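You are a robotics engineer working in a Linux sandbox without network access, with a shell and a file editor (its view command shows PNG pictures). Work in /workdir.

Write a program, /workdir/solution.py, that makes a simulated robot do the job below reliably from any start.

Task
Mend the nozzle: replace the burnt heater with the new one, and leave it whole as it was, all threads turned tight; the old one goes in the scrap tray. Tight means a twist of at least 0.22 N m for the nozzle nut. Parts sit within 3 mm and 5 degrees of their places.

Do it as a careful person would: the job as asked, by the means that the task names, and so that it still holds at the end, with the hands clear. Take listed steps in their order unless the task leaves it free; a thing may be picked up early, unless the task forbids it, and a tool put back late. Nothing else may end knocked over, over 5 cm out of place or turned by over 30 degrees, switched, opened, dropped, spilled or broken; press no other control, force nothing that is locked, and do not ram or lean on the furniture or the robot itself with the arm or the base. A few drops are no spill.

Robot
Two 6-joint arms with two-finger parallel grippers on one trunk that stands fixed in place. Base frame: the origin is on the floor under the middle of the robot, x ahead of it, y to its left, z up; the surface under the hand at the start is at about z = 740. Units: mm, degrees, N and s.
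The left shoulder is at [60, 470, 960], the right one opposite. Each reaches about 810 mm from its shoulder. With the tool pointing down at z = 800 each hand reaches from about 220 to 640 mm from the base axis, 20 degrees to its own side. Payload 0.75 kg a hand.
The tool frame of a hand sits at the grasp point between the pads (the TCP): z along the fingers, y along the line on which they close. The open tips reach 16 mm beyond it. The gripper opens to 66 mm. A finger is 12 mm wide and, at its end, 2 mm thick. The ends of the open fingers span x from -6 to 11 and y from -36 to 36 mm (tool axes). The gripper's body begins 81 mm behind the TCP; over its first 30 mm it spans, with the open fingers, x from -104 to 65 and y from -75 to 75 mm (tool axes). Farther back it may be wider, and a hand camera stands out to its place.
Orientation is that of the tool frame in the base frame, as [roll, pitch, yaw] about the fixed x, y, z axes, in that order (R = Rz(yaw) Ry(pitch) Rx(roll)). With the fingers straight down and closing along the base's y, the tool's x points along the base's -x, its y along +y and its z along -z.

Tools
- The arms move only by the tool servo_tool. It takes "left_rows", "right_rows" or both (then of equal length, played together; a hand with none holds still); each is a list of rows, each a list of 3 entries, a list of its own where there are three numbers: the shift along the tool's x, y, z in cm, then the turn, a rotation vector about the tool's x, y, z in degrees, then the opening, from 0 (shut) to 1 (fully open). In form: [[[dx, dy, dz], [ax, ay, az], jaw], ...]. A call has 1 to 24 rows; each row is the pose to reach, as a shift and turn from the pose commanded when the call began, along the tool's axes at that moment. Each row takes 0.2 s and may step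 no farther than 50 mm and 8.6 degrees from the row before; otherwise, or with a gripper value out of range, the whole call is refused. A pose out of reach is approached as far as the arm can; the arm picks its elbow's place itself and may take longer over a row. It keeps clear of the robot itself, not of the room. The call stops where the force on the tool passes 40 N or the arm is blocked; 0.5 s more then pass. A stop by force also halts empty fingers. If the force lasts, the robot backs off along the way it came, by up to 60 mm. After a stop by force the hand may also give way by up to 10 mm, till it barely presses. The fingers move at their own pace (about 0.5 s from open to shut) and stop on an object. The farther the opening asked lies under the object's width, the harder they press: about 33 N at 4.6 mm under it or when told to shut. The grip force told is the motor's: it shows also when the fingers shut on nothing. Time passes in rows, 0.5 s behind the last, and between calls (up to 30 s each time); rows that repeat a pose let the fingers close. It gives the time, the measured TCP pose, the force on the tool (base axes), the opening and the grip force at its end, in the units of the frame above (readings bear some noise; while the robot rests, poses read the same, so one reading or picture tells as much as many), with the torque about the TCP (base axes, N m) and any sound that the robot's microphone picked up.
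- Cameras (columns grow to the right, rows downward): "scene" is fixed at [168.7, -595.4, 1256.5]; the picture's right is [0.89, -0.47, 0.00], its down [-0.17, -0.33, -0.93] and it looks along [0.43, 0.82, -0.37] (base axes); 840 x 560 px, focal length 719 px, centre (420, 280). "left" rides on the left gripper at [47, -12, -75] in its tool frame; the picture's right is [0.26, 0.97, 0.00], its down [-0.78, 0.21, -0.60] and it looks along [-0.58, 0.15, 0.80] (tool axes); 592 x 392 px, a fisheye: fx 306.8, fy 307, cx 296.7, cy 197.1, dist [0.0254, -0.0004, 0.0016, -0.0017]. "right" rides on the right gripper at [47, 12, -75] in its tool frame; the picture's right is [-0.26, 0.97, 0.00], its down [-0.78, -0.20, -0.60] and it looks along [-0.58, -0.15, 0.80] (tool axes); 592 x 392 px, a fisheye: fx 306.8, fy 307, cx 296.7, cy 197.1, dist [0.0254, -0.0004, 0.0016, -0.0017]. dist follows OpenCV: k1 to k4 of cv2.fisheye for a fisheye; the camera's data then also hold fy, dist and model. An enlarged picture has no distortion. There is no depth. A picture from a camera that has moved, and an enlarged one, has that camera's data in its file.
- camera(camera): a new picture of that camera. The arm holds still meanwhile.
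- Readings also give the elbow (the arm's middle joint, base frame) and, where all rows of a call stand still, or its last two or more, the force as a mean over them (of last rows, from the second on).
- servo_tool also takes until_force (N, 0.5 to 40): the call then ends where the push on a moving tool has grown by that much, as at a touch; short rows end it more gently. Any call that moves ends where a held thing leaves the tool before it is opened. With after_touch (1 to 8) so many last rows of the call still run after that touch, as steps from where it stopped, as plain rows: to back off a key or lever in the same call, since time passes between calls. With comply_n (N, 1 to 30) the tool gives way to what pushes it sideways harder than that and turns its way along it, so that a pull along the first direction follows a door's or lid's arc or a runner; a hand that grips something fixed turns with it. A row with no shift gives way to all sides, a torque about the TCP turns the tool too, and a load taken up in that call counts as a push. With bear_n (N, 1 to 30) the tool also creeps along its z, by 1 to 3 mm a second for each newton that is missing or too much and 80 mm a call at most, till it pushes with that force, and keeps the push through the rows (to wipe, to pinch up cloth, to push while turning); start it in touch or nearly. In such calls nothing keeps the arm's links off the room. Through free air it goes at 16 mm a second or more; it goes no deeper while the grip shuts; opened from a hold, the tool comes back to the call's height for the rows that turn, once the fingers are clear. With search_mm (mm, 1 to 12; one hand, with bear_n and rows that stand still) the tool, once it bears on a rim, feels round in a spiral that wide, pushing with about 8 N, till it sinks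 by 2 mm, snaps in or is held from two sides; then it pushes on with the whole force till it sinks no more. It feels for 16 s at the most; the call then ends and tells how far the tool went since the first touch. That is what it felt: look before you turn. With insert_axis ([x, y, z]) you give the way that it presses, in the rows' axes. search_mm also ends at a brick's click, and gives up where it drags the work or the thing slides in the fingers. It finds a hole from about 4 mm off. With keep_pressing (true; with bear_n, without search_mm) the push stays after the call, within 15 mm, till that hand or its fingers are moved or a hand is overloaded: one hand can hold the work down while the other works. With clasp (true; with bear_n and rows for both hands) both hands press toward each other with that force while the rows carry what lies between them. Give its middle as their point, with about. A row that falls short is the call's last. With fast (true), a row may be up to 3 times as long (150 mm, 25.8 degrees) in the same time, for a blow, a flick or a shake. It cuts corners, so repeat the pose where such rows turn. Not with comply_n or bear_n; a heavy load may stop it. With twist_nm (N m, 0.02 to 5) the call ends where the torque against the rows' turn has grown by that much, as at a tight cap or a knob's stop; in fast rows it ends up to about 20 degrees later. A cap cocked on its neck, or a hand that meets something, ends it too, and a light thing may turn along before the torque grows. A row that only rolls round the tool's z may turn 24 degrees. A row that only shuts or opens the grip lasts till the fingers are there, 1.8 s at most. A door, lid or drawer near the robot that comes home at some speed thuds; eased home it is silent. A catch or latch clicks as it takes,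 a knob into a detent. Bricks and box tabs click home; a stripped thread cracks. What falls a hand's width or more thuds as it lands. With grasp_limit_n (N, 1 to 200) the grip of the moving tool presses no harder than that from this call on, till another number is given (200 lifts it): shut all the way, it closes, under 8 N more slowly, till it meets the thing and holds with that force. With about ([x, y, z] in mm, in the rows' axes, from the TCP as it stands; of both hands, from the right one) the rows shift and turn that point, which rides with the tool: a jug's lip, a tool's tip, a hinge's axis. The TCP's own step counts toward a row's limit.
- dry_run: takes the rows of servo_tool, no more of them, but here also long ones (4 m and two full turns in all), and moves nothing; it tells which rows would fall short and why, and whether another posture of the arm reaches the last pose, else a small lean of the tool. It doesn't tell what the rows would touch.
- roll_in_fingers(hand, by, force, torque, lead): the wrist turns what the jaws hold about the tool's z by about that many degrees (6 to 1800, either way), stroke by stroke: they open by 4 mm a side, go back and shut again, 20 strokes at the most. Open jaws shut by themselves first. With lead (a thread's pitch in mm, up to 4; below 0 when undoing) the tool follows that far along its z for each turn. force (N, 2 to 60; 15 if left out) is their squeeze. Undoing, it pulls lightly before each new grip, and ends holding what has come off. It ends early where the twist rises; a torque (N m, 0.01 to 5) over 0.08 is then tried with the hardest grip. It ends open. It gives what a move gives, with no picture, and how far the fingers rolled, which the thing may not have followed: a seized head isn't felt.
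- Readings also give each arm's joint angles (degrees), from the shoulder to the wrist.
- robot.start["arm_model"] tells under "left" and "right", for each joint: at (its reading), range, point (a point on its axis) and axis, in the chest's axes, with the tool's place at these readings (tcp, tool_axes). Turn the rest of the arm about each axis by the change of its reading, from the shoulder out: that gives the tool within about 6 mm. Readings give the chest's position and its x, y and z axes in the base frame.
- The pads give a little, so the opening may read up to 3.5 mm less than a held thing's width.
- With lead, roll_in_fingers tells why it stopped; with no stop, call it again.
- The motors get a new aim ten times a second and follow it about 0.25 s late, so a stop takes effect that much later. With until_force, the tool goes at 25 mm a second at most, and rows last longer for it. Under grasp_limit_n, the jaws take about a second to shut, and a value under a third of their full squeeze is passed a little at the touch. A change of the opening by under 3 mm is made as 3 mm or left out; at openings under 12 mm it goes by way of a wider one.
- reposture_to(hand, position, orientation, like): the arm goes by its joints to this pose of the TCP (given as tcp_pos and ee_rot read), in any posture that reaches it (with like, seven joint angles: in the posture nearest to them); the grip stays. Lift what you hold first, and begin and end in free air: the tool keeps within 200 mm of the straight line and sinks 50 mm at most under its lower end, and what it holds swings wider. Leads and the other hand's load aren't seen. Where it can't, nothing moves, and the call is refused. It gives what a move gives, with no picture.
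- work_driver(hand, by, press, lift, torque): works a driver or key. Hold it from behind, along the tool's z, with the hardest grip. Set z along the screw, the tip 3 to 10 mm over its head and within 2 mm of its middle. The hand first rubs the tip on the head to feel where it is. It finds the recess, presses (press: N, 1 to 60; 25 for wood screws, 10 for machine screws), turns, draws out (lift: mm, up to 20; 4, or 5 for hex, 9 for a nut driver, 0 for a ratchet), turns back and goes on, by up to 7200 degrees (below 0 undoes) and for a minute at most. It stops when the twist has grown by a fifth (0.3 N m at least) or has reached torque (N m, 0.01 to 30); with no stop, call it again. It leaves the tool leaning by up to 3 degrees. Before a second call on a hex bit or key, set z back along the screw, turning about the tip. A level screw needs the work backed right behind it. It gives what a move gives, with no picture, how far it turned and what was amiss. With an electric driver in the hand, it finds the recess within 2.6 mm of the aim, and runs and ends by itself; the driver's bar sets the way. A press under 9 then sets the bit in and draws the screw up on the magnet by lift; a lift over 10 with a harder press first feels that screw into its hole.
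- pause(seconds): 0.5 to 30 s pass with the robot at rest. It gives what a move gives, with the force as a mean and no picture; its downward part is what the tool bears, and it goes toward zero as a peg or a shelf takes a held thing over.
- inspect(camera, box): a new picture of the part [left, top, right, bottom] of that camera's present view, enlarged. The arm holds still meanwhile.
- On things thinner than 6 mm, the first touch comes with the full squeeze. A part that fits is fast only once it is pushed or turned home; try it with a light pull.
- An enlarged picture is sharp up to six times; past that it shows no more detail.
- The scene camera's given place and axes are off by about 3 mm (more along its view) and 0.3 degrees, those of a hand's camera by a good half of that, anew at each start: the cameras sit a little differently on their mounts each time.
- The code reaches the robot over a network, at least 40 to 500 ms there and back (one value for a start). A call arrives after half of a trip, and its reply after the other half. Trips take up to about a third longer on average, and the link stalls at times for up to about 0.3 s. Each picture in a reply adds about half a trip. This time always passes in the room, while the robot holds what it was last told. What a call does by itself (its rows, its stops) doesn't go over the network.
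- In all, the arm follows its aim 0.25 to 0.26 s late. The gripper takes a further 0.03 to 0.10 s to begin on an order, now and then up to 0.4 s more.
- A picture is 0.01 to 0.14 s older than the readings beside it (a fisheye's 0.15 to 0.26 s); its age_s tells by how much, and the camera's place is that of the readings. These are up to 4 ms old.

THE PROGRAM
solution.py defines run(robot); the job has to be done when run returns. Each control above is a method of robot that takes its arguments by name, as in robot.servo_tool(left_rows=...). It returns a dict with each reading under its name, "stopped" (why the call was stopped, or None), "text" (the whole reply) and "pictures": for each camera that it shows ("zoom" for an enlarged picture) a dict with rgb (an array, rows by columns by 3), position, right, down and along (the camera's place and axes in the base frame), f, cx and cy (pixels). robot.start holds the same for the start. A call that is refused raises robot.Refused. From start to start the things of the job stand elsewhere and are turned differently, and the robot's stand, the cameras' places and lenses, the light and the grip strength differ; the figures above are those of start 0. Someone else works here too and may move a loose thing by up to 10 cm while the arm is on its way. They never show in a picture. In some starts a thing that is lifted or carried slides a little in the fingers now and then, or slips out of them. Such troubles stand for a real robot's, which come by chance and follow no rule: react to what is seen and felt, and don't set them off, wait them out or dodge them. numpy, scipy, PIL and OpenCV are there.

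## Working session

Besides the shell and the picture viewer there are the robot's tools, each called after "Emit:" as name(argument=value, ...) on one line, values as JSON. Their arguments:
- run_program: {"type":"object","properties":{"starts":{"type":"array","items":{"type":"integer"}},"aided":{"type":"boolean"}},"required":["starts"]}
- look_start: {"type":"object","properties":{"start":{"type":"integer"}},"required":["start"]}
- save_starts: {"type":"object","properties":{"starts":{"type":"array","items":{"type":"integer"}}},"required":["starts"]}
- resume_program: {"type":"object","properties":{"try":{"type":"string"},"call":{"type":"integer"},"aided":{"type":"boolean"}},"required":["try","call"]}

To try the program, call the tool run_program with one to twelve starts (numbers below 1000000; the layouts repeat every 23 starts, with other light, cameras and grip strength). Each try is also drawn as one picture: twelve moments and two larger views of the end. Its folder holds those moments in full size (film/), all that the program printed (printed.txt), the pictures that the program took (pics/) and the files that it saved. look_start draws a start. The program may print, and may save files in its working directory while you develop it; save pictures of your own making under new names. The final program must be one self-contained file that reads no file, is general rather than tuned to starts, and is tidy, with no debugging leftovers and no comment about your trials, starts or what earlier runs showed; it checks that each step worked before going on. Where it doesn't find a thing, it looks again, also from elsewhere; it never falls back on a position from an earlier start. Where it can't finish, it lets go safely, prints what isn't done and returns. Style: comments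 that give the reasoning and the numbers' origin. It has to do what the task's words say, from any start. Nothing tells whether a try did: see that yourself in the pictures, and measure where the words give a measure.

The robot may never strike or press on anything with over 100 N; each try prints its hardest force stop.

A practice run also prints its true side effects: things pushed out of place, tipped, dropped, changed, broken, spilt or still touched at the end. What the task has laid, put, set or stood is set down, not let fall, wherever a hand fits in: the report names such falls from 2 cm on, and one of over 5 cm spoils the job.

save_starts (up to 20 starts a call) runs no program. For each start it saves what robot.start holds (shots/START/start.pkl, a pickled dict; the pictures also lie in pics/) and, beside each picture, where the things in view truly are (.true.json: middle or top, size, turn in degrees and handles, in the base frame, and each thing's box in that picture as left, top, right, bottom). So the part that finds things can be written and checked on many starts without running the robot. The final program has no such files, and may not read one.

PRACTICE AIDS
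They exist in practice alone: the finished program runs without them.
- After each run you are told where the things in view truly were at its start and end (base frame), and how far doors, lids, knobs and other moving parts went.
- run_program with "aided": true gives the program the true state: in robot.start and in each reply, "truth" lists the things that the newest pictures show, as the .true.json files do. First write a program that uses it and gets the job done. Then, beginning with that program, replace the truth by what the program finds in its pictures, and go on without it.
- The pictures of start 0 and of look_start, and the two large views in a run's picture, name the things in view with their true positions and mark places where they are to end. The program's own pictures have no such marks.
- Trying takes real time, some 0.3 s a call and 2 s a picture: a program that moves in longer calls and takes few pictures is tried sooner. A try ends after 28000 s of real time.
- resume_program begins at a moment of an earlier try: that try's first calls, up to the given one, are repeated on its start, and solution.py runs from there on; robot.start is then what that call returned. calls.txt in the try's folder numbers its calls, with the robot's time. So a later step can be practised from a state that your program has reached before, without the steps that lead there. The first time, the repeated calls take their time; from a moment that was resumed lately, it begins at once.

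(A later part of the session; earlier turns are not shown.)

```bash
cat /tmp/bash_jobs.1000/f5830415aaea/stdout 2>/dev/null | tail -40; cat /tmp/bash_jobs.1000/f5830415aaea/rc 2>/dev/null; kill -- -$(cat /tmp/bash_jobs.1000/f5830415aaea/pid) 2>/dev/null; cd /workdir; ls -la . src dev runs
```

```text
.:
total 44
drwxr-xr-x  8 agent agent  4096 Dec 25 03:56 .
drwxr-xr-x 22 root  root   4096 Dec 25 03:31 ..
drwxr-xr-x  2 agent agent  4096 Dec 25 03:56 dev
drwxr-xr-x  2 agent agent  4096 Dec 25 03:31 pics
drwxr-xr-x 10 agent agent  4096 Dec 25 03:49 runs
drwxr-xr-x 22 agent agent  4096 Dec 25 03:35 shots
-rw-r--r--  1 agent agent 11856 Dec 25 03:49 solution.py
drwxr-xr-x  2 agent agent  4096 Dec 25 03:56 src
drwxr-xr-x  3 agent agent  4096 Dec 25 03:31 start0

dev:
total 56
drwxr-xr-x 2 agent agent 4096 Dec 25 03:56 .
drwxr-xr-x 8 agent agent 4096 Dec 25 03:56 ..
-rw-r--r-- 1 agent agent  813 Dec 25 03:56 dbg.py
-rw-r--r-- 1 agent agent  912 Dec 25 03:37 e1.py
-rw-r--r-- 1 agent agent 1033 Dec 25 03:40 e2.py
-rw-r--r-- 1 agent agent  974 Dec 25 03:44 e3.py
-rw-r--r-- 1 agent agent 2164 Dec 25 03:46 e4.py
-rw-r--r-- 1 agent agent 1776 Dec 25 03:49 e5.py
-rw-r--r-- 1 agent agent  764 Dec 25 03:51 kin.py
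-rw-r--r-- 1 agent agent 1554 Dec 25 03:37 lib0.py
-rw-r--r-- 1 agent agent 2103 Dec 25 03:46 lib1.py
-rw-r--r-- 1 agent agent  688 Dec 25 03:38 mont.py
-rw-r--r-- 1 agent agent 6423 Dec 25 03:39 vis0.py

runs:
total 40
drwxr-xr-x 10 agent agent 4096 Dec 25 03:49 .
drwxr-xr-x  8 agent agent 4096 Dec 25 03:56 ..
drwxr-xr-x  4 agent agent 4096 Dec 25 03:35 002_start0
drwxr-xr-x  4 agent agent 4096 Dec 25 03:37 003_start0
drwxr-xr-x  4 agent agent 4096 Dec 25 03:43 004_start0
drwxr-xr-x  4 agent agent 4096 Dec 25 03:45 005_start0
drwxr-xr-x  4 agent agent 4096 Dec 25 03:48 006_start0
drwxr-xr-x  4 agent agent 4096 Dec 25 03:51 007_start0
drwxr-xr-x  4 agent agent 4096 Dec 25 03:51 007_start5
drwxr-xr-x  4 agent agent 4096 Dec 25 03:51 007_start7

src:
total 32
drwxr-xr-x 2 agent agent  4096 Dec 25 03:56 .
drwxr-xr-x 8 agent agent  4096 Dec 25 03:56 ..
-rw-r--r-- 1 agent agent 10034 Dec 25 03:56 a_geometry.py
-rw-r--r-- 1 agent agent 11851 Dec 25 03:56 b_vision.py
```

```bash
cd /workdir; cat src/a_geometry.py; cat src/b_vision.py
```

```text
"""Replace the burnt heater of the hot-runner nozzle.

The nozzle is a stack on a bolted post: ring, heater, cover tube, copper tip, nut.
The tip's collar (17 mm) is slimmer than the thread (20 mm) that heater and cover must
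pass anyway, so the tip stays in its seat.  The order is: nut off, cover off, old heater
to the tray, new heater on, cover on, nut on and tight.

The arms are soft and read some millimetres and degrees wrong, while the fits leave about
1 mm.  So every part is measured by fitting its known outline to a picture, the bolted
base serves as the yardstick for the arm, and the joints' friction is offset in each move.

Units: mm, N, N m; angles in degrees unless a name says otherwise.
"""
import cv2
import numpy as np
from scipy.spatial.transform import Rotation

TABLE = 740.0  # height of the work top, from the robot's description
X, Y, Z = np.eye(3)


class Trouble(Exception):
    """A step could not be done; the text says which."""


# ---------------------------------------------------------------- poses

def turn(axis, degrees):
    """Rotation matrix about a unit axis."""
    return Rotation.from_rotvec(np.radians(degrees) * np.asarray(axis, float)).as_matrix()


def rotvec(matrix):
    """Rotation vector of a matrix, in degrees."""
    return Rotation.from_matrix(matrix).as_rotvec(degrees=True)


def swing(a, b):
    """The smallest rotation that takes unit vector a to unit vector b."""
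    normal = np.cross(a, b)
    size = np.linalg.norm(normal)
    if size < 1e-9:
        return np.eye(3) if a @ b > 0 else turn(X, 180)
    return turn(normal / size, np.degrees(np.arctan2(size, a @ b)))


def bearing(vector):
    """Direction of a vector seen from above."""
    return np.degrees(np.arctan2(vector[1], vector[0]))


def angle_between(a, b):
    return np.degrees(np.arccos(np.clip(a @ b, -1, 1)))


class Pose:
    """A rigid frame: origin p, axes in the columns of R."""

    def __init__(self, p, R=None):
        self.p = np.array(p, float)
        self.R = np.eye(3) if R is None else np.array(R, float)

    def __matmul__(self, other):
        return Pose(self(other.p), self.R @ other.R)

    def __call__(self, points):
        return np.asarray(points, float) @ self.R.T + self.p

    def inverse(self):
        return Pose(-self.R.T @ self.p, self.R.T)

    def shifted(self, step):
        return Pose(self.p + step, self.R)

    def turned(self, rotation, about):
        return Pose(about + rotation @ (self.p - about), rotation @ self.R)

    def towards(self, other, share):
        step = Rotation.from_rotvec(share * rotvec(other.R @ self.R.T), degrees=True)
        return Pose(self.p + share * (other.p - self.p), step.as_matrix() @ self.R)

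    @property
    def axis(self):
        return self.R[:, 2]


# ---------------------------------------------------------------- shapes

class Solid:
    """An upright cylinder (half = radius) or box (half = two half widths) on a shape's axis.

    trust weighs its edges in a fit; colour names the test that its surface should pass.
    """

    def __init__(self, half, low, high, trust=1.0, colour=None):
        self.round = np.isscalar(half)
        self.half = np.array([half, half] if self.round else half, float)
        self.low, self.high, self.trust, self.colour = low, high, trust, colour

    def hides(self, points, eye):
        """Which of the points have this solid between themselves and the eye."""
        skin = 0.15  # points on the solid's own surface must stay visible
        way = eye - points
        way = np.where(np.abs(way) < 1e-9, 1e-9, way)
        first = (np.r_[-self.half, self.low] + skin - points) / way
        last = (np.r_[self.half, self.high] - skin - points) / way
        enter = np.maximum(np.minimum(first, last).max(1), 0)
        leave = np.minimum(np.maximum(first, last).min(1), 1)
        if self.round:
            a = (way[:, :2] ** 2).sum(1)
            b = (points[:, :2] * way[:, :2]).sum(1)
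            c = (points[:, :2] ** 2).sum(1) - (self.half[0] - skin) ** 2
            root = np.sqrt(np.maximum(b * b - a * c, 0))
            enter, leave = np.maximum(enter, (-b - root) / a), np.minimum(leave, (root - b) / a)
        return enter < leave

    def distance(self, points):
        """Distance of points from the solid, negative inside."""
        if self.round:
            sides = [np.hypot(points[:, 0], points[:, 1]) - self.half[0]]
        else:
            sides = list((np.abs(points[:, :2]) - self.half).T)
        gaps = np.array(sides + [np.maximum(self.low - points[:, 2], points[:, 2] - self.high)])
        return np.linalg.norm(np.maximum(gaps, 0), axis=0) + np.minimum(gaps.max(0), 0)

    def corners(self):
        return np.array([[i * self.half[0], j * self.half[1], z] for z in (self.low, self.high)
                         for i, j in ((1, 1), (-1, 1), (-1, -1), (1, -1))])

    def edges(self, eye, step):
        """Rims and side outlines as seen from the eye: a list of (points, tangents)."""
        if not self.round:
            c = self.corners()
            return [line_points(c[k + i], c[k + (i + 1) % 4], step) for k in (0, 4) for i in range(4)]
        radius, away = self.half[0], np.hypot(eye[0], eye[1])
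        found = [circle_points(radius, z, step) for z in (self.low, self.high)]
        if away > 1.02 * radius:
            for side in (1, -1):
                foot = radius * turn(Z, bearing(eye) + side * np.degrees(np.arccos(radius / away))) @ X
                found.append(line_points(foot + self.low * Z, foot + self.high * Z, step))
        return found

    def surface(self, eye):
        """Some points on the faces that are turned to the eye."""
        if self.round:
            return np.array([self.half[0] * turn(Z, bearing(eye) + a) @ X + z * Z for a in (-45, 0, 45)
                             for z in np.linspace(self.low, self.high, 6)[1:-1]])
        return np.array([[i * self.half[0], j * self.half[1], self.high]
                         for i in (-0.8, 0, 0.8) for j in (-0.8, -0.4, 0, 0.4, 0.8)])


def line_points(a, b, step):
    length = np.linalg.norm(b - a)
    count = max(1, int(length / step))
    return a + np.outer((np.arange(count) + 0.5) / count, b - a), np.tile((b - a) / length, (count, 1))


def circle_points(radius, z, step):
    a = np.linspace(0, 2 * np.pi, max(12, int(2 * np.pi * radius / step)), endpoint=False)
    return (np.c_[radius * np.cos(a), radius * np.sin(a), np.full(len(a), z)],
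            np.c_[-np.sin(a), np.cos(a), np.zeros(len(a))])


class Shape:
    """Solids on one axis, origin at the foot; holes are (radius, z) rims in the end faces."""

    def __init__(self, name, solids, holes=()):
        self.name, self.solids, self.holes = name, solids, holes
        self.radius = max(s.half.max() for s in solids)
        self.height = max(s.high for s in solids)
        self.round = all(s.round for s in solids)

    def hides(self, points, eye):
        return np.any([s.hides(points, eye) for s in self.solids], axis=0)

    def outline(self, eye, step):
        """Visible edge points with their tangents and weights; all in the shape's frame."""
        pieces = [(p, t, s.trust) for s in self.solids for p, t in s.edges(eye, step)]
        pieces += [(*circle_points(radius, z, step), 0.5) for radius, z in self.holes]
        points = np.concatenate([p for p, _, _ in pieces])
        tangents = np.concatenate([t for _, t, _ in pieces])
        weights = np.concatenate([np.full(len(p), w) for p, _, w in pieces])
        seen = ~self.hides(points, eye)
        return points[seen], tangents[seen], weights[seen]

    def swatches(self, eye):
        """(colour, visible surface points) for each solid with a telling colour."""
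        patches = [(s.colour, s.surface(eye)) for s in self.solids if s.colour]
        return [(colour, points[~self.hides(points, eye)]) for colour, points in patches]

    def corners(self):
        return np.concatenate([s.corners() for s in self.solids])


# Sizes were measured in enlarged pictures.  Loose parts have up to 1 mm of play on the post
# and the block's edges are rounded, so their edges count for less in a fit of the base.
NEW_HEATER = Shape("new heater", [Solid(15.1, 0, 62, colour="brass")], [(12, 0), (12, 62)])
OLD_HEATER = Shape("burnt heater", [Solid(15.1, 0, 62, colour="dark")])
COVER = Shape("cover tube", [Solid(19, 0, 67, colour="steel")], [(16, 0), (11.3, 67)])
NUT = Shape("nozzle nut", [Solid(17, 0, 25, colour="dark")], [(10.2, 0), (6, 25)])
TRAY = Shape("scrap tray", [Solid((60, 80), 0, 35, colour="red")])

# Heights on the nozzle, above the table.
RING_TOP, POST_TOP, THREAD_TOP, COLLAR_TOP, TIP_TOP = 52.0, 117.0, 131.5, 140.5, 155.0
NUT_SEAT = RING_TOP + COVER.height
PITCH, THREAD_TURNS = 1.5, 4.0
NUT_FREE = NUT_SEAT + PITCH * THREAD_TURNS
BASE = [Solid((45, 70), 0, 12, colour="dark"), Solid((30, 35), 12, 30, 0.2), Solid(25, 30, 42, 0.3),
        Solid(22, 42, RING_TOP, 0.2, "white"), Solid(11, RING_TOP, POST_TOP - 1.5),
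        Solid(9.8, POST_TOP - 1.5, THREAD_TOP, 0.5), Solid(8.5, THREAD_TOP, COLLAR_TOP),
        Solid(5, COLLAR_TOP, 144, 0.2), Solid(2.5, 144, TIP_TOP - 2, 0.0)]


def nozzle_shape(stack):
    """The nozzle with the given parts on it; stack maps each part to the height of its foot."""
    parts = [Solid(s.radius, z, z + s.height, 1.0 if s is NUT else 0.2, s.solids[0].colour)
             for s, z in stack.items()]
    return Shape("nozzle", BASE + parts)


class Body:
    """A shape at a pose in the room."""

    def __init__(self, shape, pose):
        self.shape, self.pose = shape, pose

    @property
    def middle(self):
        return self.pose(Z * self.shape.height / 2)

    def hides(self, points, eye):
        back = self.pose.inverse()
        return self.shape.hides(back(points), back(eye))

    def distance(self, points):
        local = self.pose.inverse()(points)
        return np.min([s.distance(local) for s in self.shape.solids], axis=0)

    def corners(self):
        return self.pose(self.shape.corners())


# ---------------------------------------------------------------- pictures

class View:
    """A picture and its camera.  fix moves a hand camera from its read to its true place."""

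    def __init__(self, picture, fix=None):
        self.rgb = np.ascontiguousarray(np.asarray(picture["rgb"])[..., :3])
        self.size = np.array(self.rgb.shape[1::-1])
        u, _, vt = np.linalg.svd(np.array([picture[k] for k in ("right", "down", "along")], float).T)
        self.pose = Pose(picture["position"], u @ vt)
        if fix is not None:
            self.pose = fix @ self.pose
        self.focal = np.array([picture["f"], picture.get("fy", picture["f"])], float)
        self.centre = np.array([picture["cx"], picture["cy"]], float) - 0.5
        self.fisheye = picture.get("dist") if picture.get("model") == "fisheye" else None
        # Logarithms make an edge equally strong in bright and dim light.
        self.log = cv2.GaussianBlur(np.log(self.rgb.astype(np.float32) + 20), (0, 0), 0.8)
        self.blind = np.zeros(self.rgb.shape[:2], np.uint8)
        self.cache = {}

    def project(self, points):
        local = (np.asarray(points, float) - self.pose.p) @ self.pose.R
        flat, depth = local[..., :2], local[..., 2:]
        if self.fisheye is None:
            return self.centre + self.focal * flat / np.maximum(depth, 1.0)
        off = np.maximum(np.linalg.norm(flat, axis=-1, keepdims=True), 1e-9)
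        theta = np.minimum(np.arctan2(off, depth), 1.5)
        bent = theta * (1 + sum(k * theta ** (2 * i + 2) for i, k in enumerate(self.fisheye)))
        return self.centre + self.focal * flat * bent / off

    def scale(self, point):
        """Pixels for one millimetre at this point."""
        return self.focal[0] / np.linalg.norm(point - self.pose.p)

    def mask(self, points):
        """Mark the convex hull of these points as covering the view."""
        pixels = np.clip(self.project(points), -20000, 20000).astype(np.int32)
        cv2.fillConvexPoly(self.blind, cv2.convexHull(pixels), 1)

    def pick(self, image, pixels, shrink=1):
        """Values of an image at pixels; the image may be smaller than the picture."""
        at = ((pixels + 0.5) / shrink).astype(int)
        return image[np.clip(at[..., 1], 0, image.shape[0] - 1), np.clip(at[..., 0], 0, image.shape[1] - 1)]

    def shows(self, points, others=()):
        """Which points are in the frame and hidden neither by the fingers nor by other bodies."""
        pixels = self.project(points)
        seen = ((pixels > 2) & (pixels < self.size - 3)).all(-1) & (self.pick(self.blind, pixels) == 0)
        for body in others:
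            seen &= ~body.hides(points.reshape(-1, 3), self.pose.p).reshape(seen.shape)
        return seen

    def edge_maps(self, shrink):
        """Edge strength (0 to 1) for eight edge directions, in a shrunk copy of the picture."""
        if shrink not in self.cache:
            small = cv2.resize(self.log, None, fx=1 / shrink, fy=1 / shrink, interpolation=cv2.INTER_AREA)
            gx, gy = cv2.Sobel(small, cv2.CV_32F, 1, 0) / 8, cv2.Sobel(small, cv2.CV_32F, 0, 1) / 8
            maps = []
            for a in np.arange(8) * np.pi / 8:
                across = np.linalg.norm(gy * np.cos(a) - gx * np.sin(a), axis=2)
                along = np.linalg.norm(gx * np.cos(a) + gy * np.sin(a), axis=2)
                edge = np.maximum(across - along - 0.005, 0)
                maps.append(cv2.GaussianBlur(edge / (edge + 0.04), (0, 0), 0.6))
            self.cache[shrink] = np.array(maps)
        return self.cache[shrink]

    def colour_map(self, colour):
        """Where the picture has the named colour; wide limits leave room for light and cast."""
        if colour not in self.cache:
            r, g, b = cv2.GaussianBlur(self.rgb.astype(np.float32), (0, 0), 1.0).transpose(2, 0, 1) + 4
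            light = (r + g + b) / 3
            bluish = (b > 1.08 * r) & (g > 1.03 * r) & (light > 45)
            table = np.median(light[bluish]) if bluish.mean() > 0.03 else np.median(light)
            tests = {"red": (r > 2.2 * g) & (r > 2.2 * b),
                     "brass": (r > 1.35 * b) & (g > 1.2 * b) & (g > 0.62 * r),
                     "dark": (light < 0.62 * table) & (r < 2.2 * g),
                     "white": light > 1.05 * table,
                     "steel": (light > 0.4 * table) & (r < 1.25 * b)}
            self.cache[colour] = tests[colour].astype(np.float32)
        return self.cache[colour]

    def profiles(self, pixels, along, reach):
        """Edge strength on a line across each outline point, from -reach to reach pixels."""
        across = np.c_[along[:, 1], -along[:, 0]]
        grid = (pixels[:, None, None] + np.arange(-reach - 1, reach + 2)[:, None, None] * across[:, None, None]
                + np.array([-2, 0, 2])[:, None] * along[:, None, None])
        flat = grid.reshape(len(pixels), -1, 2).astype(np.float32)
        values = cv2.remap(self.log, flat[..., 0], flat[..., 1], cv2.INTER_LINEAR,
                           borderMode=cv2.BORDER_REPLICATE).reshape(grid.shape[:3] + (3,)).mean(2)
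        return np.linalg.norm(values[:, 2:] - values[:, :-2], axis=2) / 2, across


def image_directions(view, points, tangents):
    along = view.project(points + 0.1 * tangents) - view.project(points)
    return along / (np.linalg.norm(along, axis=-1, keepdims=True) + 1e-12)


def rate_poses(view, shape, poses, spacing, others=()):
    """How well the picture bears out each of some like poses that lie `spacing` mm apart."""
    middle = poses[len(poses) // 2]
    eye = middle.inverse()(view.pose.p)
    points, tangents, weights = shape.outline(eye, max(2.5, shape.radius / 12))
    weights = np.sqrt(weights)
    turns, places = np.array([p.R for p in poses]), np.array([p.p for p in poses])

    def placed(local):
        return local @ turns.transpose(0, 2, 1) + places[:, None]

    along = image_directions(view, middle(points), tangents @ middle.R.T)
    direction = np.round(np.arctan2(along[:, 1], along[:, 0]) / np.pi * 8).astype(int) % 8
    shrink = int(np.clip(round(0.55 * spacing * view.scale(middle(Z * shape.height / 2))), 1, 12))
    maps, world = view.edge_maps(shrink), placed(points)
    pixels, seen = view.project(world), view.shows(world, others) * weights
    strength = np.zeros(seen.shape)
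    for k in range(8):
        strength[:, direction == k] = view.pick(maps[k], pixels[:, direction == k], shrink)
    # A body of which less than half shows can't earn full marks.
    rating = (strength * seen).sum(1) / np.maximum(seen.sum(1), 0.5 * weights.sum())
    for colour, patch in shape.swatches(eye):
        if len(patch):
            world = placed(patch)
            seen = view.shows(world, others)
            hits = (view.pick(view.colour_map(colour), view.project(world)) * seen).sum(1)
            rating *= 0.25 + 0.75 * np.minimum((hits + 0.3) / (0.6 * seen.sum(1) + 0.6), 1)
    return rating


def best_poses(view, shape, batches, spacing, others=(), keep=3):
    """The best pose of each of the best-rated batches of candidates."""
    found = []
    for poses in batches:
        rating = rate_poses(view, shape, poses, spacing, others)
        found.append((rating.max(), poses[rating.argmax()]))
    found.sort(key=lambda pair: -pair[0])
    return [pose for _, pose in found[:keep]]


def refine(view, shape, pose, slack, others=(), leeway=(20.0, 12.0)):
    """Fit a pose that is within `slack` mm to the picture's edges.

    leeway (mm, degrees) holds the pose where the edges don't settle it; each may have three
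    entries, for the room's axes.  Returns the pose and its support from 0 to 1.
    """
    start, pivot = pose, Z * shape.height / 2
    scale = view.scale(pose(pivot))
    stiffness = 1 / np.r_[np.broadcast_to(leeway[0], 3), np.radians(np.broadcast_to(leeway[1], 3))] ** 2
    first, last = max(slack * scale, 2.0), max(0.22 * scale, 1.0)
    for blur in np.geomspace(first, last, 5):
        points, tangents, weights = shape.outline(pose.inverse()(view.pose.p), max(0.8, 3 / scale))
        seen = view.shows(pose(points), others)
        share = weights[seen].sum() / weights.sum()
        if seen.sum() < 15:
            return start, 0.0
        points, tangents, weights = points[seen], tangents[seen], weights[seen]
        pixels, reach = view.project(pose(points)), int(3 * blur) + 2
        profile, across = view.profiles(pixels, image_directions(view, pose(points), tangents @ pose.R.T), reach)
        a, b, c = profile[:, :-2], profile[:, 1:-1], profile[:, 2:]
        peak = (b > a) & (b >= c) & (b > 0.012)
        where = np.arange(1 - reach, reach) + np.where(peak, (a - c) / np.minimum(a - 2 * b + c, -1e-9) / 2, 0)
        strength = np.where(peak, b / (b + 0.04), 0)
        for _ in range(6):
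            world = pose(points)
            now = view.project(world)
            gaps = where - ((now - pixels) * across).sum(1)[:, None]
            pull = strength * np.exp(-0.5 * (gaps / blur) ** 2)
            gap, match = gaps[np.arange(len(gaps)), pull.argmax(1)], pull.max(1)
            slope = np.stack([((view.project(world + 0.01 * e) - now) * across).sum(1) / 0.01 for e in (X, Y, Z)], 1)
            slope = np.c_[slope, np.cross(world - pose(pivot), slope)]
            weight = match * weights / blur ** 2
            drift = np.r_[pose(pivot) - start(pivot), np.radians(rotvec(pose.R @ start.R.T))]
            step = np.linalg.solve(slope.T @ (slope * weight[:, None]) + np.diag(stiffness),
                                   slope.T @ (weight * gap) - stiffness * drift)
            pose = pose.turned(Rotation.from_rotvec(step[3:]).as_matrix(), pose(pivot)).shifted(step[:3])
    return pose, float((match * weights).sum() / weights.sum() * min(1.0, share / 0.35))


def colour_agreement(view, body, others=()):
    """The share of a body's visible surface that has the colour it should have."""
    hits = []
    for colour, patch in body.shape.swatches(body.pose.inverse()(view.pose.p)):
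        world = body.pose(patch)
        if len(world) and view.shows(world, others).any():
            pixels = view.project(world[view.shows(world, others)])
            hits.append(view.pick(view.colour_map(colour), pixels).mean())
    return np.mean(hits) if hits else 0.5


def best_fit(view, shape, poses, slack, others=(), leeway=(20.0, 12.0)):
    """Refine several candidates; the winner as (body, support), support marked down for a wrong colour."""
    best = (None, 0.0)
    for guess in poses:
        pose, support = refine(view, shape, guess, slack, others, leeway)
        body = Body(shape, pose)
        support *= min(1.0, 0.3 + 1.4 * colour_agreement(view, body, others))
        if best[0] is None or support > best[1]:
            best = (body, support)
    return best


def table_batches(view, pose, reach, spacing, turns=(np.eye(3),), about=None):
    """Candidates up to `reach` mm around a pose, in tiles small enough to share one outline."""
    about = pose.p if about is None else about
    tile = min(max(0.08 * np.linalg.norm(about - view.pose.p), 3 * spacing), 2 * np.max(reach))
    steps = spacing * np.arange(-np.ceil(tile / spacing / 2), np.ceil(tile / spacing / 2) + 1)
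    grid = [np.array([x, y, 0]) for x in steps for y in steps]
    counts = np.ceil(2 * np.broadcast_to(reach, 2) / tile - 1e-6).astype(int)
    for i in range(counts[0]):
        for j in range(counts[1]):
            offset = tile * np.array([i - (counts[0] - 1) / 2, j - (counts[1] - 1) / 2, 0])
            pixel = view.project(about + offset)
            margin = view.scale(about + offset) * (tile + 40)
            if ((pixel > -margin) & (pixel < view.size + margin)).all():
                for rotation in turns:
                    turned = pose.turned(rotation, about)
                    yield [turned.shifted(offset + g) for g in grid]
```

```bash
cd /workdir; cat dev/kin.py dev/lib0.py dev/lib1.py dev/dbg.py dev/mont.py; cat /tmp/a.py
```

```text
UP,FORE,HAND=305.8,300.0,200.0
def ik(p,R,sy):
    w=p-HAND*R[:,2]-[60,sy,960]
    az=np.arctan2(w[1],w[0]); r=np.hypot(w[0],w[1]); d=np.hypot(r,w[2])
    bend=np.arccos(np.clip((d*d-UP**2-FORE**2)/(2*UP*FORE),-1,1))
    sh=np.arctan2(r,w[2])-np.arctan2(FORE*np.sin(bend),UP+FORE*np.cos(bend))
    M=(Rot.from_euler('ZY',[az,sh+bend]).as_matrix()).T@R
    return np.r_[az,sh,bend,np.arctan2(M[1,2],M[0,2]),np.arccos(M[2,2]),np.arctan2(M[2,1],-M[2,0])]
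def fk(q,sy):
    R=np.eye(3); p=np.array([60.,sy,960]); ax=[]; pt=[]
    for a,k,l in zip(q,'zyyzyz',(0,UP,FORE,0,HAND,0)):
        ax.append(R[:,'xyz'.index(k)]); pt.append(p); R=R@Rot.from_euler(k,a).as_matrix(); p=p+l*R[:,2]
    ax,pt=np.array(ax),np.array(pt)
    return p,R,np.r_[np.cross(ax,p-pt).T,ax.T]
import numpy as np, pickle, time
from scipy.spatial.transform import Rotation as Rot
np.set_printoptions(precision=2,suppress=True,linewidth=160)
DOWN=np.diag([-1.,1.,-1.])
def rz(d): return Rot.from_euler('z',d,degrees=True).as_matrix()
class Arm:
    def __init__(s,robot,side):
        s.r=robot; s.side=side; s.last=robot.start; s.jaw=min(1.0,robot.start[side+'_opening']/66); s.log=[]
    def g(s,k): return np.array(s.last[s.side+'_'+k])
    @property
    def p(s): return s.g('tcp_pos')
    @property
    def R(s): return Rot.from_euler('xyz',s.g('ee_rot'),degrees=True).as_matrix()
    def note(s,r,tag=''):
        s.last=r
        print(tag,'t',r['clock'],'p',s.p,'rot',s.g('ee_rot'),'F',s.g('ft_force'),'T',s.g('torque'),'op',s.g('opening'),'gf',s.g('gripper_force'),'stop',r['stopped'],list(r.get('pictures',{})))
        return r
    def rows(s,rows,tag='',**kw):
        return s.note(s.r.servo_tool(**{s.side+'_rows':rows},**kw),tag)
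    def shift(s,d,w=(0,0,0),step=30,hold=1,jaw=None,tag='',**kw):
        if jaw is not None: s.jaw=jaw
        R=s.R; d=R.T@np.array(d,float); w=R.T@np.array(w,float)
        n=max(1,int(np.ceil(max(np.linalg.norm(d)/step,np.linalg.norm(w)/7))))
        rows=[[list(d*k/n/10),list(w*k/n),s.jaw] for k in range(1,n+1)]
        return s.rows(rows+[rows[-1]]*hold,tag,**kw)
    def goto(s,p,R,n=2,**kw):
        for i in range(n):
            r=s.shift(np.array(p)-s.p,Rot.from_matrix(R@s.R.T).as_rotvec(degrees=True),**kw)
        return r
def truth(r):
    return {t['name']:t for t in r.get('truth',[])}
BASE=[(45,70,0,12),(30,35,12,30),(25,30,42),(22,42,52)]
WHOLE=BASE+[(19,52,119),(17,119,144)]
class Eye:
    def __init__(s,arm):
        s.a=arm; st=arm.r.camera(camera=arm.side); pic=st['pictures'][arm.side]; st=st if arm.side+'_ee_rot' in st else arm.last
        R=Rot.from_euler('xyz',st[arm.side+'_ee_rot'],degrees=True).as_matrix()
        s.pos=R.T@(np.array(pic['position'])-st[arm.side+'_tcp_pos']); s.R=np.array([pic['right'],pic['down'],pic['along']])@R
        s.f,s.cx,s.cy=pic['f'],pic['cx'],pic['cy']
    def px(s,X):
        c=((np.array(X)-s.a.p)@s.a.R-s.pos)@s.R.T
        r=np.hypot(c[...,0],c[...,1]); th=np.arctan2(r,c[...,2]); k=s.f*th*(1+0.0254*th**2)/r
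        return np.stack([s.cx+k*c[...,0],s.cy+k*c[...,1]],-1)
    def look(s,pts,margin=25):
        u=s.px(pts); box=[*(u.min(0)-margin),*(u.max(0)+margin)]
        box=[int(np.clip(b,0,m)) for b,m in zip(box,(592,392,592,392))]
        if box[3]-box[1]<20: box[3]=box[1]+20
        r=s.a.r.inspect(camera=s.a.side,box=box); s.reply=r
        return View(r['pictures']['zoom'])
def corners(solids,R,t):
    P=[]
    for so in solids:
        a,b=(so[0],so[0]) if len(so)==3 else so[:2]
        P+=[(i*a,j*b,z) for i in(-1,1) for j in(-1,1) for z in so[-2:]]
    return np.array(P)@R.T+t
def scene_zoom(robot,X,half):
    v=SC.get(0) or SC.setdefault(0,View(robot.camera(camera='scene')['pictures']['scene'])); u=v.project(X); h=half*v.f/np.linalg.norm(np.array(X)-v.pos)
    return robot.inspect(camera='scene',box=[int(u[0]-1.5*h),int(u[1]-h),int(u[0]+1.5*h),int(u[1]+h)])
def ptruth(r,*names):
    for t in r.get('truth',[]):
        if not names or t['name'] in names: print('   truth',t['name'],t.get('centre'),t.get('size'),'yaw',t.get('yaw'),'tilt',t.get('tilt'))
def Ry(d): return Rot.from_euler('y',d,degrees=True).as_matrix()
def grip(L,j,n=4):
    L.jaw=j; return L.rows([[[0,0,0],[0,0,0],j]]*n,'grip')
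def roll(L,deg,dz=0,**kw):
    n=int(np.ceil(abs(deg)/23.5)); rows=[[[0,0,dz*k/n/10],[0,0,deg*k/n],L.jaw] for k in range(1,n+1)]
    r=L.rows(rows,'roll',**kw); print('   q',L.g('joint angles')); return r
SC={}
def draw(v,bodies,scale=1,others=()):
    im=v.rgb.copy(); im[v.blind>0]=(im[v.blind>0]*0.7+np.array([0,0,60])).astype(np.uint8)
    im=cv2.resize(im,None,fx=scale,fy=scale,interpolation=cv2.INTER_CUBIC)
    for k,b in enumerate(bodies):
        if b is None: continue
        P,T,W=b.shape.outline(b.pose.inverse()(v.pose.p),max(1.5,6/scale/v.scale(b.middle))); P=b.pose(P)
        for u in v.project(P[v.shows(P,[o for o in list(bodies)+list(others) if o is not b and o is not None])]):
            cv2.circle(im,tuple(int(x) for x in ((u+.5)*scale-.5)*16),13,[(0,255,0),(255,0,255),(0,255,255),(255,255,0)][k%4],-1,cv2.LINE_AA,4)
    return im
def loadpic(path):
    import json
    from PIL import Image
    c=json.load(open(path+'.json')); c['rgb']=np.array(Image.open(path+'.png').convert('RGB')); return c
import sys
from PIL import Image
def mont(files,out='/tmp/m.png',cols=2,w=None):
    ims=[Image.open(f).convert('RGB') if isinstance(f,str) else Image.fromarray(f) for f in files]
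    if w: ims=[i.resize((w,int(i.height*w/i.width)),Image.LANCZOS) for i in ims]
    cw=max(i.width for i in ims); 
    rows=[ims[k:k+cols] for k in range(0,len(ims),cols)]
    hs=[max(i.height for i in r) for r in rows]
    W=Image.new('RGB',(cw*min(cols,len(ims)),sum(hs))); y=0
    for r,h in zip(rows,hs):
        for k,i in enumerate(r): W.paste(i,(k*cw,y))
        y+=h
    W.save(out)
if __name__=='__main__':
    cols=int(sys.argv[1]); w=int(sys.argv[2]) or None
    mont(sys.argv[3:],cols=cols,w=w)
for f in ('src/a_geometry.py','src/b_vision.py','dev/dbg.py'): exec(open(f).read())
import sys,pickle,json,time; sys.path.insert(0,'dev'); from mont import mont
np.set_printoptions(precision=1,suppress=True)
W=nozzle_shape({COVER:RING_TOP,NUT:NUT_SEAT}); STEM=Shape('stem',W.solids[2:])
for s in range(20):
    st=pickle.load(open(f'shots/{s}/start.pkl','rb')); v=View(st['pictures']['scene'])
    th={t['name']:t for c in ('scene','left','right') for t in json.load(open(f'shots/{s}/pics/000_{c}.true.json'))['things']}
    t0=time.time(); mid=Pose([500,0,TABLE])
    c=best_poses(v,STEM,table_batches(v,mid,(280,480),5),5,keep=4)
    c=[best_poses(v,W,table_batches(v,p,10,4,[turn(Z,a) for a in range(-90,90,10)]),4,keep=1)[0] for p in c]
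    fits=[best_fit(v,W,[p],3,leeway=((20,20,.3),(.05,.05,10))) for p in c]; b,sc=max(fits,key=lambda x:x[1]); t1=time.time()
    out=f"{s} noz {b.pose.p[:2]-th['cover tube']['centre'][:2]} yaw {rotvec(b.pose.R)[2]:.1f} {np.array([f[1]*100 for f in fits])} {t1-t0:.1f}s"
    c=best_poses(v,NEW_HEATER,table_batches(v,mid,(280,480),5),5,[b],keep=4)
    fits=[best_fit(v,NEW_HEATER,[p],3,[b],leeway=((20,20,.3),.05)) for p in c]; h,sc=max(fits,key=lambda x:x[1]); t2=time.time()
    out+=f" | heat {h.pose.p[:2]-th['new heater']['centre'][:2]} {np.array([f[1]*100 for f in fits])} {t2-t1:.1f}s"
    c=best_poses(v,TRAY,table_batches(v,mid,(280,560),12,[turn(Z,a) for a in range(-90,90,15)]),12,[b,h],keep=4)
    fits=[best_fit(v,TRAY,[p],7,[b,h],leeway=((20,20,.3),(.05,.05,10))) for p in c]; h,sc=max(fits,key=lambda x:x[1]); t3=time.time()
    out+=f" | tray {h.pose.p[:2]-th['cover tube']['centre'][:2]-[70,-240]} {rotvec(h.pose.R)[2]:.1f} {np.array([f[1]*100 for f in fits])} {t3-t2:.1f}s"
    print(out)
```

```bash
cd /workdir; python3 dev/mont.py 3 620 $(for s in 0 2 7 8 13 17; do echo shots/$s/pics/000_scene.png; done); cat shots/0/pics/000_scene.true.json | head -c 3000; cat dev/vis0.py
```

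```text
{"time_s": 0.0, "things": [{"name": "insulating ring", "centre": [490.0, 200.0, 787.0], "size": [44.0, 44.0, 10.0], "yaw": -90.0, "tilt": 0, "foot_top_z": [782.0, 792.0], "box": [335, 361, 368, 380]}, {"name": "new heater", "centre": [617.0, 241.0, 771.0], "size": [30.0, 30.0, 62.0], "yaw": 145.0, "tilt": 0, "foot_top_z": [740.0, 802.0], "box": [410, 323, 431, 370]}, {"name": "cover tube", "centre": [490.0, 200.0, 825.0], "size": [38.0, 38.0, 67.0], "yaw": -90.0, "tilt": 0, "foot_top_z": [792.0, 859.0], "box": [335, 318, 366, 372]}, {"name": "copper tip", "centre": [490.0, 200.0, 877.0], "size": [17.0, 17.0, 36.0], "yaw": -90.0, "tilt": 0, "foot_top_z": [859.0, 895.0], "box": [345, 294, 353, 304]}, {"name": "nozzle nut", "centre": [490.0, 200.0, 872.0], "size": [34.0, 34.0, 25.0], "yaw": -90.0, "tilt": 0, "foot_top_z": [859.0, 884.0], "box": [336, 297, 363, 325]}, {"name": "scrap", "top": [560.0, -40.0, 744.0], "size": [154.0, 114.0], "yaw": -90.0}, {"name": "geared core", "centre": [360.0, 580.0, 780.0], "size": [39.0, 40.0, 80.0], "yaw": -81.0, "tilt": 0, "foot_top_z": [740.0, 820.0], "box": [182, 269, 206, 316]}, {"name": "scrap tray", "centre": [560.0, -40.0, 757.0], "size": [160.0, 120.0, 35.0], "yaw": -90.0, "tilt": 0, "foot_top_z": [740.0, 775.0], "box": [416, 411, 578, 538]}, {"name": "tip holder", "centre": [570.0, 570.0, 751.0], "size": [60.0, 50.0, 22.0], "yaw": -90.0, "tilt": 0, "foot_top_z": [740.0, 762.0], "box": [294, 276, 332, 303]}]}import cv2
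from scipy import ndimage
class View:
    def __init__(s,pic):
        s.rgb=np.asarray(pic['rgb'])[...,:3]
        s.pos=np.array(pic['position'],float)
        u,_,vt=np.linalg.svd(np.array([pic['right'],pic['down'],pic['along']],float)); s.R=u@vt
        s.f,s.cx,s.cy=pic['f'],pic['cx'],pic['cy']
        s.h,s.w=s.rgb.shape[:2]
        s.log=cv2.GaussianBlur(np.log(s.rgb.astype(np.float32)+20),(0,0),0.8)
    def project(s,X):
        c=(np.asarray(X,float)-s.pos)@s.R.T
        z=np.maximum(c[...,2],1e-3)
        return np.stack([s.f*c[...,0]/z+s.cx-.5,s.f*c[...,1]/z+s.cy-.5],-1)
    def ray(s,uv):
        uv=np.asarray(uv,float)
        d=np.stack([(uv[...,0]+.5-s.cx)/s.f,(uv[...,1]+.5-s.cy)/s.f,np.ones(uv.shape[:-1])],-1)@s.R
        return d/np.linalg.norm(d,axis=-1,keepdims=True)
    def sample(s,img,uv):
        sh=uv.shape[:-1]; m=uv.reshape(sh[0],-1,2).astype(np.float32)
        return cv2.remap(img,m[...,0],m[...,1],cv2.INTER_LINEAR,borderMode=cv2.BORDER_REPLICATE).reshape(sh+(-1,))
def hidden(P,eye,solids):
    d=eye-P; out=np.zeros(len(P),bool); e=0.15
    with np.errstate(all='ignore'):
        for so in solids:
            z0,z1=so[-2]+e,so[-1]-e
            a,b=(z0-P[:,2])/d[:,2],(z1-P[:,2])/d[:,2]
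            lo,hi=np.maximum(np.minimum(a,b),0),np.minimum(np.maximum(a,b),1)
            if len(so)==3:
                A=(d[:,:2]**2).sum(1);B=(P[:,:2]*d[:,:2]).sum(1);C=(P[:,:2]**2).sum(1)-(so[0]-e)**2
                D=B*B-A*C; q=np.sqrt(np.maximum(D,0))
                out|=(D>0)&(np.maximum(lo,(-B-q)/A)<np.minimum(hi,(-B+q)/A))
            else:
                for k in (0,1):
                    a,b=(-so[k]+e-P[:,k])/d[:,k],(so[k]-e-P[:,k])/d[:,k]
                    lo,hi=np.maximum(lo,np.minimum(a,b)),np.minimum(hi,np.maximum(a,b))
                out|=lo<hi
    return out
def outline(solids,eye,rings=(),step=2.0):
    P,T,G=[],[],[]
    def line(a,b,g):
        a,b=np.array(a,float),np.array(b,float);L=np.linalg.norm(b-a);n=max(1,int(L/step))
        P.append(a+(b-a)*((np.arange(n)+.5)/n)[:,None]);T.append(np.tile((b-a)/L,(n,1)));G.extend([g]*n)
    def circle(r,z,g):
        a=np.linspace(0,2*np.pi,max(12,int(2*np.pi*r/step)),endpoint=False)
        P.append(np.c_[r*np.cos(a),r*np.sin(a),a*0+z]);T.append(np.c_[-np.sin(a),np.cos(a),a*0]);G.extend([g]*len(a))
    for i,so in enumerate(solids):
        z0,z1=so[-2:]
        if len(so)==3:
            r=so[0];circle(r,z1,f'{i}top');circle(r,z0,f'{i}bot')
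            dd=np.hypot(*eye[:2])
            if dd>r*1.02:
                for sg in (1,-1):
                    a=np.arctan2(eye[1],eye[0])+sg*np.arccos(r/dd)
                    line((r*np.cos(a),r*np.sin(a),z0),(r*np.cos(a),r*np.sin(a),z1),f'{i}side')
        else:
            c=[(so[0],so[1]),(-so[0],so[1]),(-so[0],-so[1]),(so[0],-so[1])]
            for k in range(4):
                line(c[k]+(z1,),c[k-1]+(z1,),f'{i}top{k}');line(c[k]+(z0,),c[k-1]+(z0,),f'{i}bot{k}')
    for r,z in rings: circle(r,z,f'ring{r}_{z}')
    P,T,G=np.concatenate(P),np.concatenate(T),np.array(G)
    k=~hidden(P,eye,solids)
    return P[k],T[k],G[k]
def edge_points(v,solids,R,t,rings=(),step=2.0):
    P,T,G=outline(solids,R.T@(v.pos-t),rings,step)
    uv=v.project(P@R.T+t); tg=v.project((P+0.1*T)@R.T+t)-uv
    tg/=np.linalg.norm(tg,axis=1,keepdims=True)+1e-9
    k=(uv[:,0]>2)&(uv[:,0]<v.w-3)&(uv[:,1]>2)&(uv[:,1]<v.h-3)
    return P[k],uv[k],tg[k],G[k]
def response(v,uv,tg,L):
    n=np.c_[tg[:,1],-tg[:,0]]; s=np.arange(-L-1,L+2)
    g=uv[:,None,None]+s[None,:,None,None]*n[:,None,None]+np.array([-2,0,2])[None,None,:,None]*tg[:,None,None]
    I=v.sample(v.log,g).mean(2)
    return np.linalg.norm(I[:,2:]-I[:,:-2],axis=2)/2,n
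def coarse(v,solids,R,t,reach,rings=()):
    P,uv,tg,G=edge_points(v,solids,R,t,rings,3.0)
    k=3; im=cv2.GaussianBlur(cv2.resize(v.log,None,fx=1/k,fy=1/k,interpolation=cv2.INTER_AREA),(0,0),0.8)
    gx,gy=cv2.Sobel(im,cv2.CV_32F,1,0)/8,cv2.Sobel(im,cv2.CV_32F,0,1)/8
    m=int(reach/k); maps=[]
    for a in np.arange(8)*np.pi/8:
        g=np.linalg.norm(gx*np.cos(a)+gy*np.sin(a),axis=2);h=np.linalg.norm(gy*np.cos(a)-gx*np.sin(a),axis=2)
        g=np.maximum(g-h,0); maps.append(np.pad(g/(g+0.04),m+2))
    b=np.round(np.arctan2(-tg[:,0],tg[:,1])/np.pi*8).astype(int)%8
    S=np.zeros((2*m+1,2*m+1))
    for (u,w),i in zip(np.round((uv-1)/k).astype(int),b): S+=maps[i][w+2:w+2*m+3,u+2:u+2*m+3]
    j,i=np.unravel_index(S.argmax(),S.shape)
    c=uv.mean(0); a,b=v.ray(c),v.ray(c+k*np.array([i-m,j-m]))
    Q=Rot.from_rotvec(np.cross(a,b)).as_matrix()
    return Q@R,v.pos+Q@(t-v.pos),S.max()/len(P)
def fit(v,solids,R,t,rings=(),Ls=(14,10,6,4,3,2),verbose=False,prior=(20,0.2)):
    R0,t0=R.copy(),t.copy()
    for L in Ls:
        P,uv,tg,G=edge_points(v,solids,R,t,rings,1.5)
        g,n=response(v,uv,tg,2*L); s=np.arange(-2*L,2*L+1)[1:-1]
        a,b,c=g[:,:-2],g[:,1:-1],g[:,2:]
        pk=(b>a)&(b>=c)&(b>0.012)
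        pos=s+np.where(pk,0.5*(a-c)/np.minimum(a-2*b+c,-1e-9),0); st=np.where(pk,b/(b+0.04),0)
        for it in range(6):
            X=P@R.T+t; cur=v.project(X); off=((cur-uv)*n).sum(1)
            d=pos-off[:,None]; sig=L/2
            w=st*np.exp(-0.5*(d/sig)**2); j=w.argmax(1); i=np.arange(len(P)); r=d[i,j]; w=w[i,j]
            J=np.stack([((v.project(X+0.01*e)-cur)*n).sum(1)/0.01 for e in np.eye(3)],1)
            J=np.c_[J,np.cross(X-t,J)]
            pw=np.r_[[1/prior[0]**2]*3,[1/prior[1]**2]*3]
            H=J.T@(J*w[:,None])/sig**2+np.diag(pw)
            dx=np.linalg.solve(H,J.T@(w*r)/sig**2-pw*np.r_[t-t0,Rot.from_matrix(R@R0.T).as_rotvec()])
            t=t+dx[:3];R=Rot.from_rotvec(dx[3:]).as_matrix()@R
    if verbose:
        mm=np.linalg.norm(t-v.pos)/v.f
        print({str(k):(int((G==k).sum()),round(float(w[G==k].mean()),2)) for k in np.unique(G)})
    return R,t,float(w.mean())
def draw(v,items,scale=1):
    im=cv2.resize(np.ascontiguousarray(v.rgb),None,fx=scale,fy=scale,interpolation=cv2.INTER_CUBIC)
    for solids,R,t,rings,col in items:
        for u in edge_points(v,solids,R,t,rings,2.0)[1]:
            cv2.circle(im,tuple(int(x) for x in ((u+.5)*scale-.5)*16),14,col,-1,cv2.LINE_AA,4)
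    return im
def load(path):
    import json
    from PIL import Image
    c=json.load(open(path+'.json')); c['rgb']=np.array(Image.open(path+'.png').convert('RGB')); return View(c)
BASE=[(45,70,0,12),(30,33,12,30),(24,30,42),(22,42,52)]
WHOLE=BASE+[(19,52,119),(17,119,144)]
```

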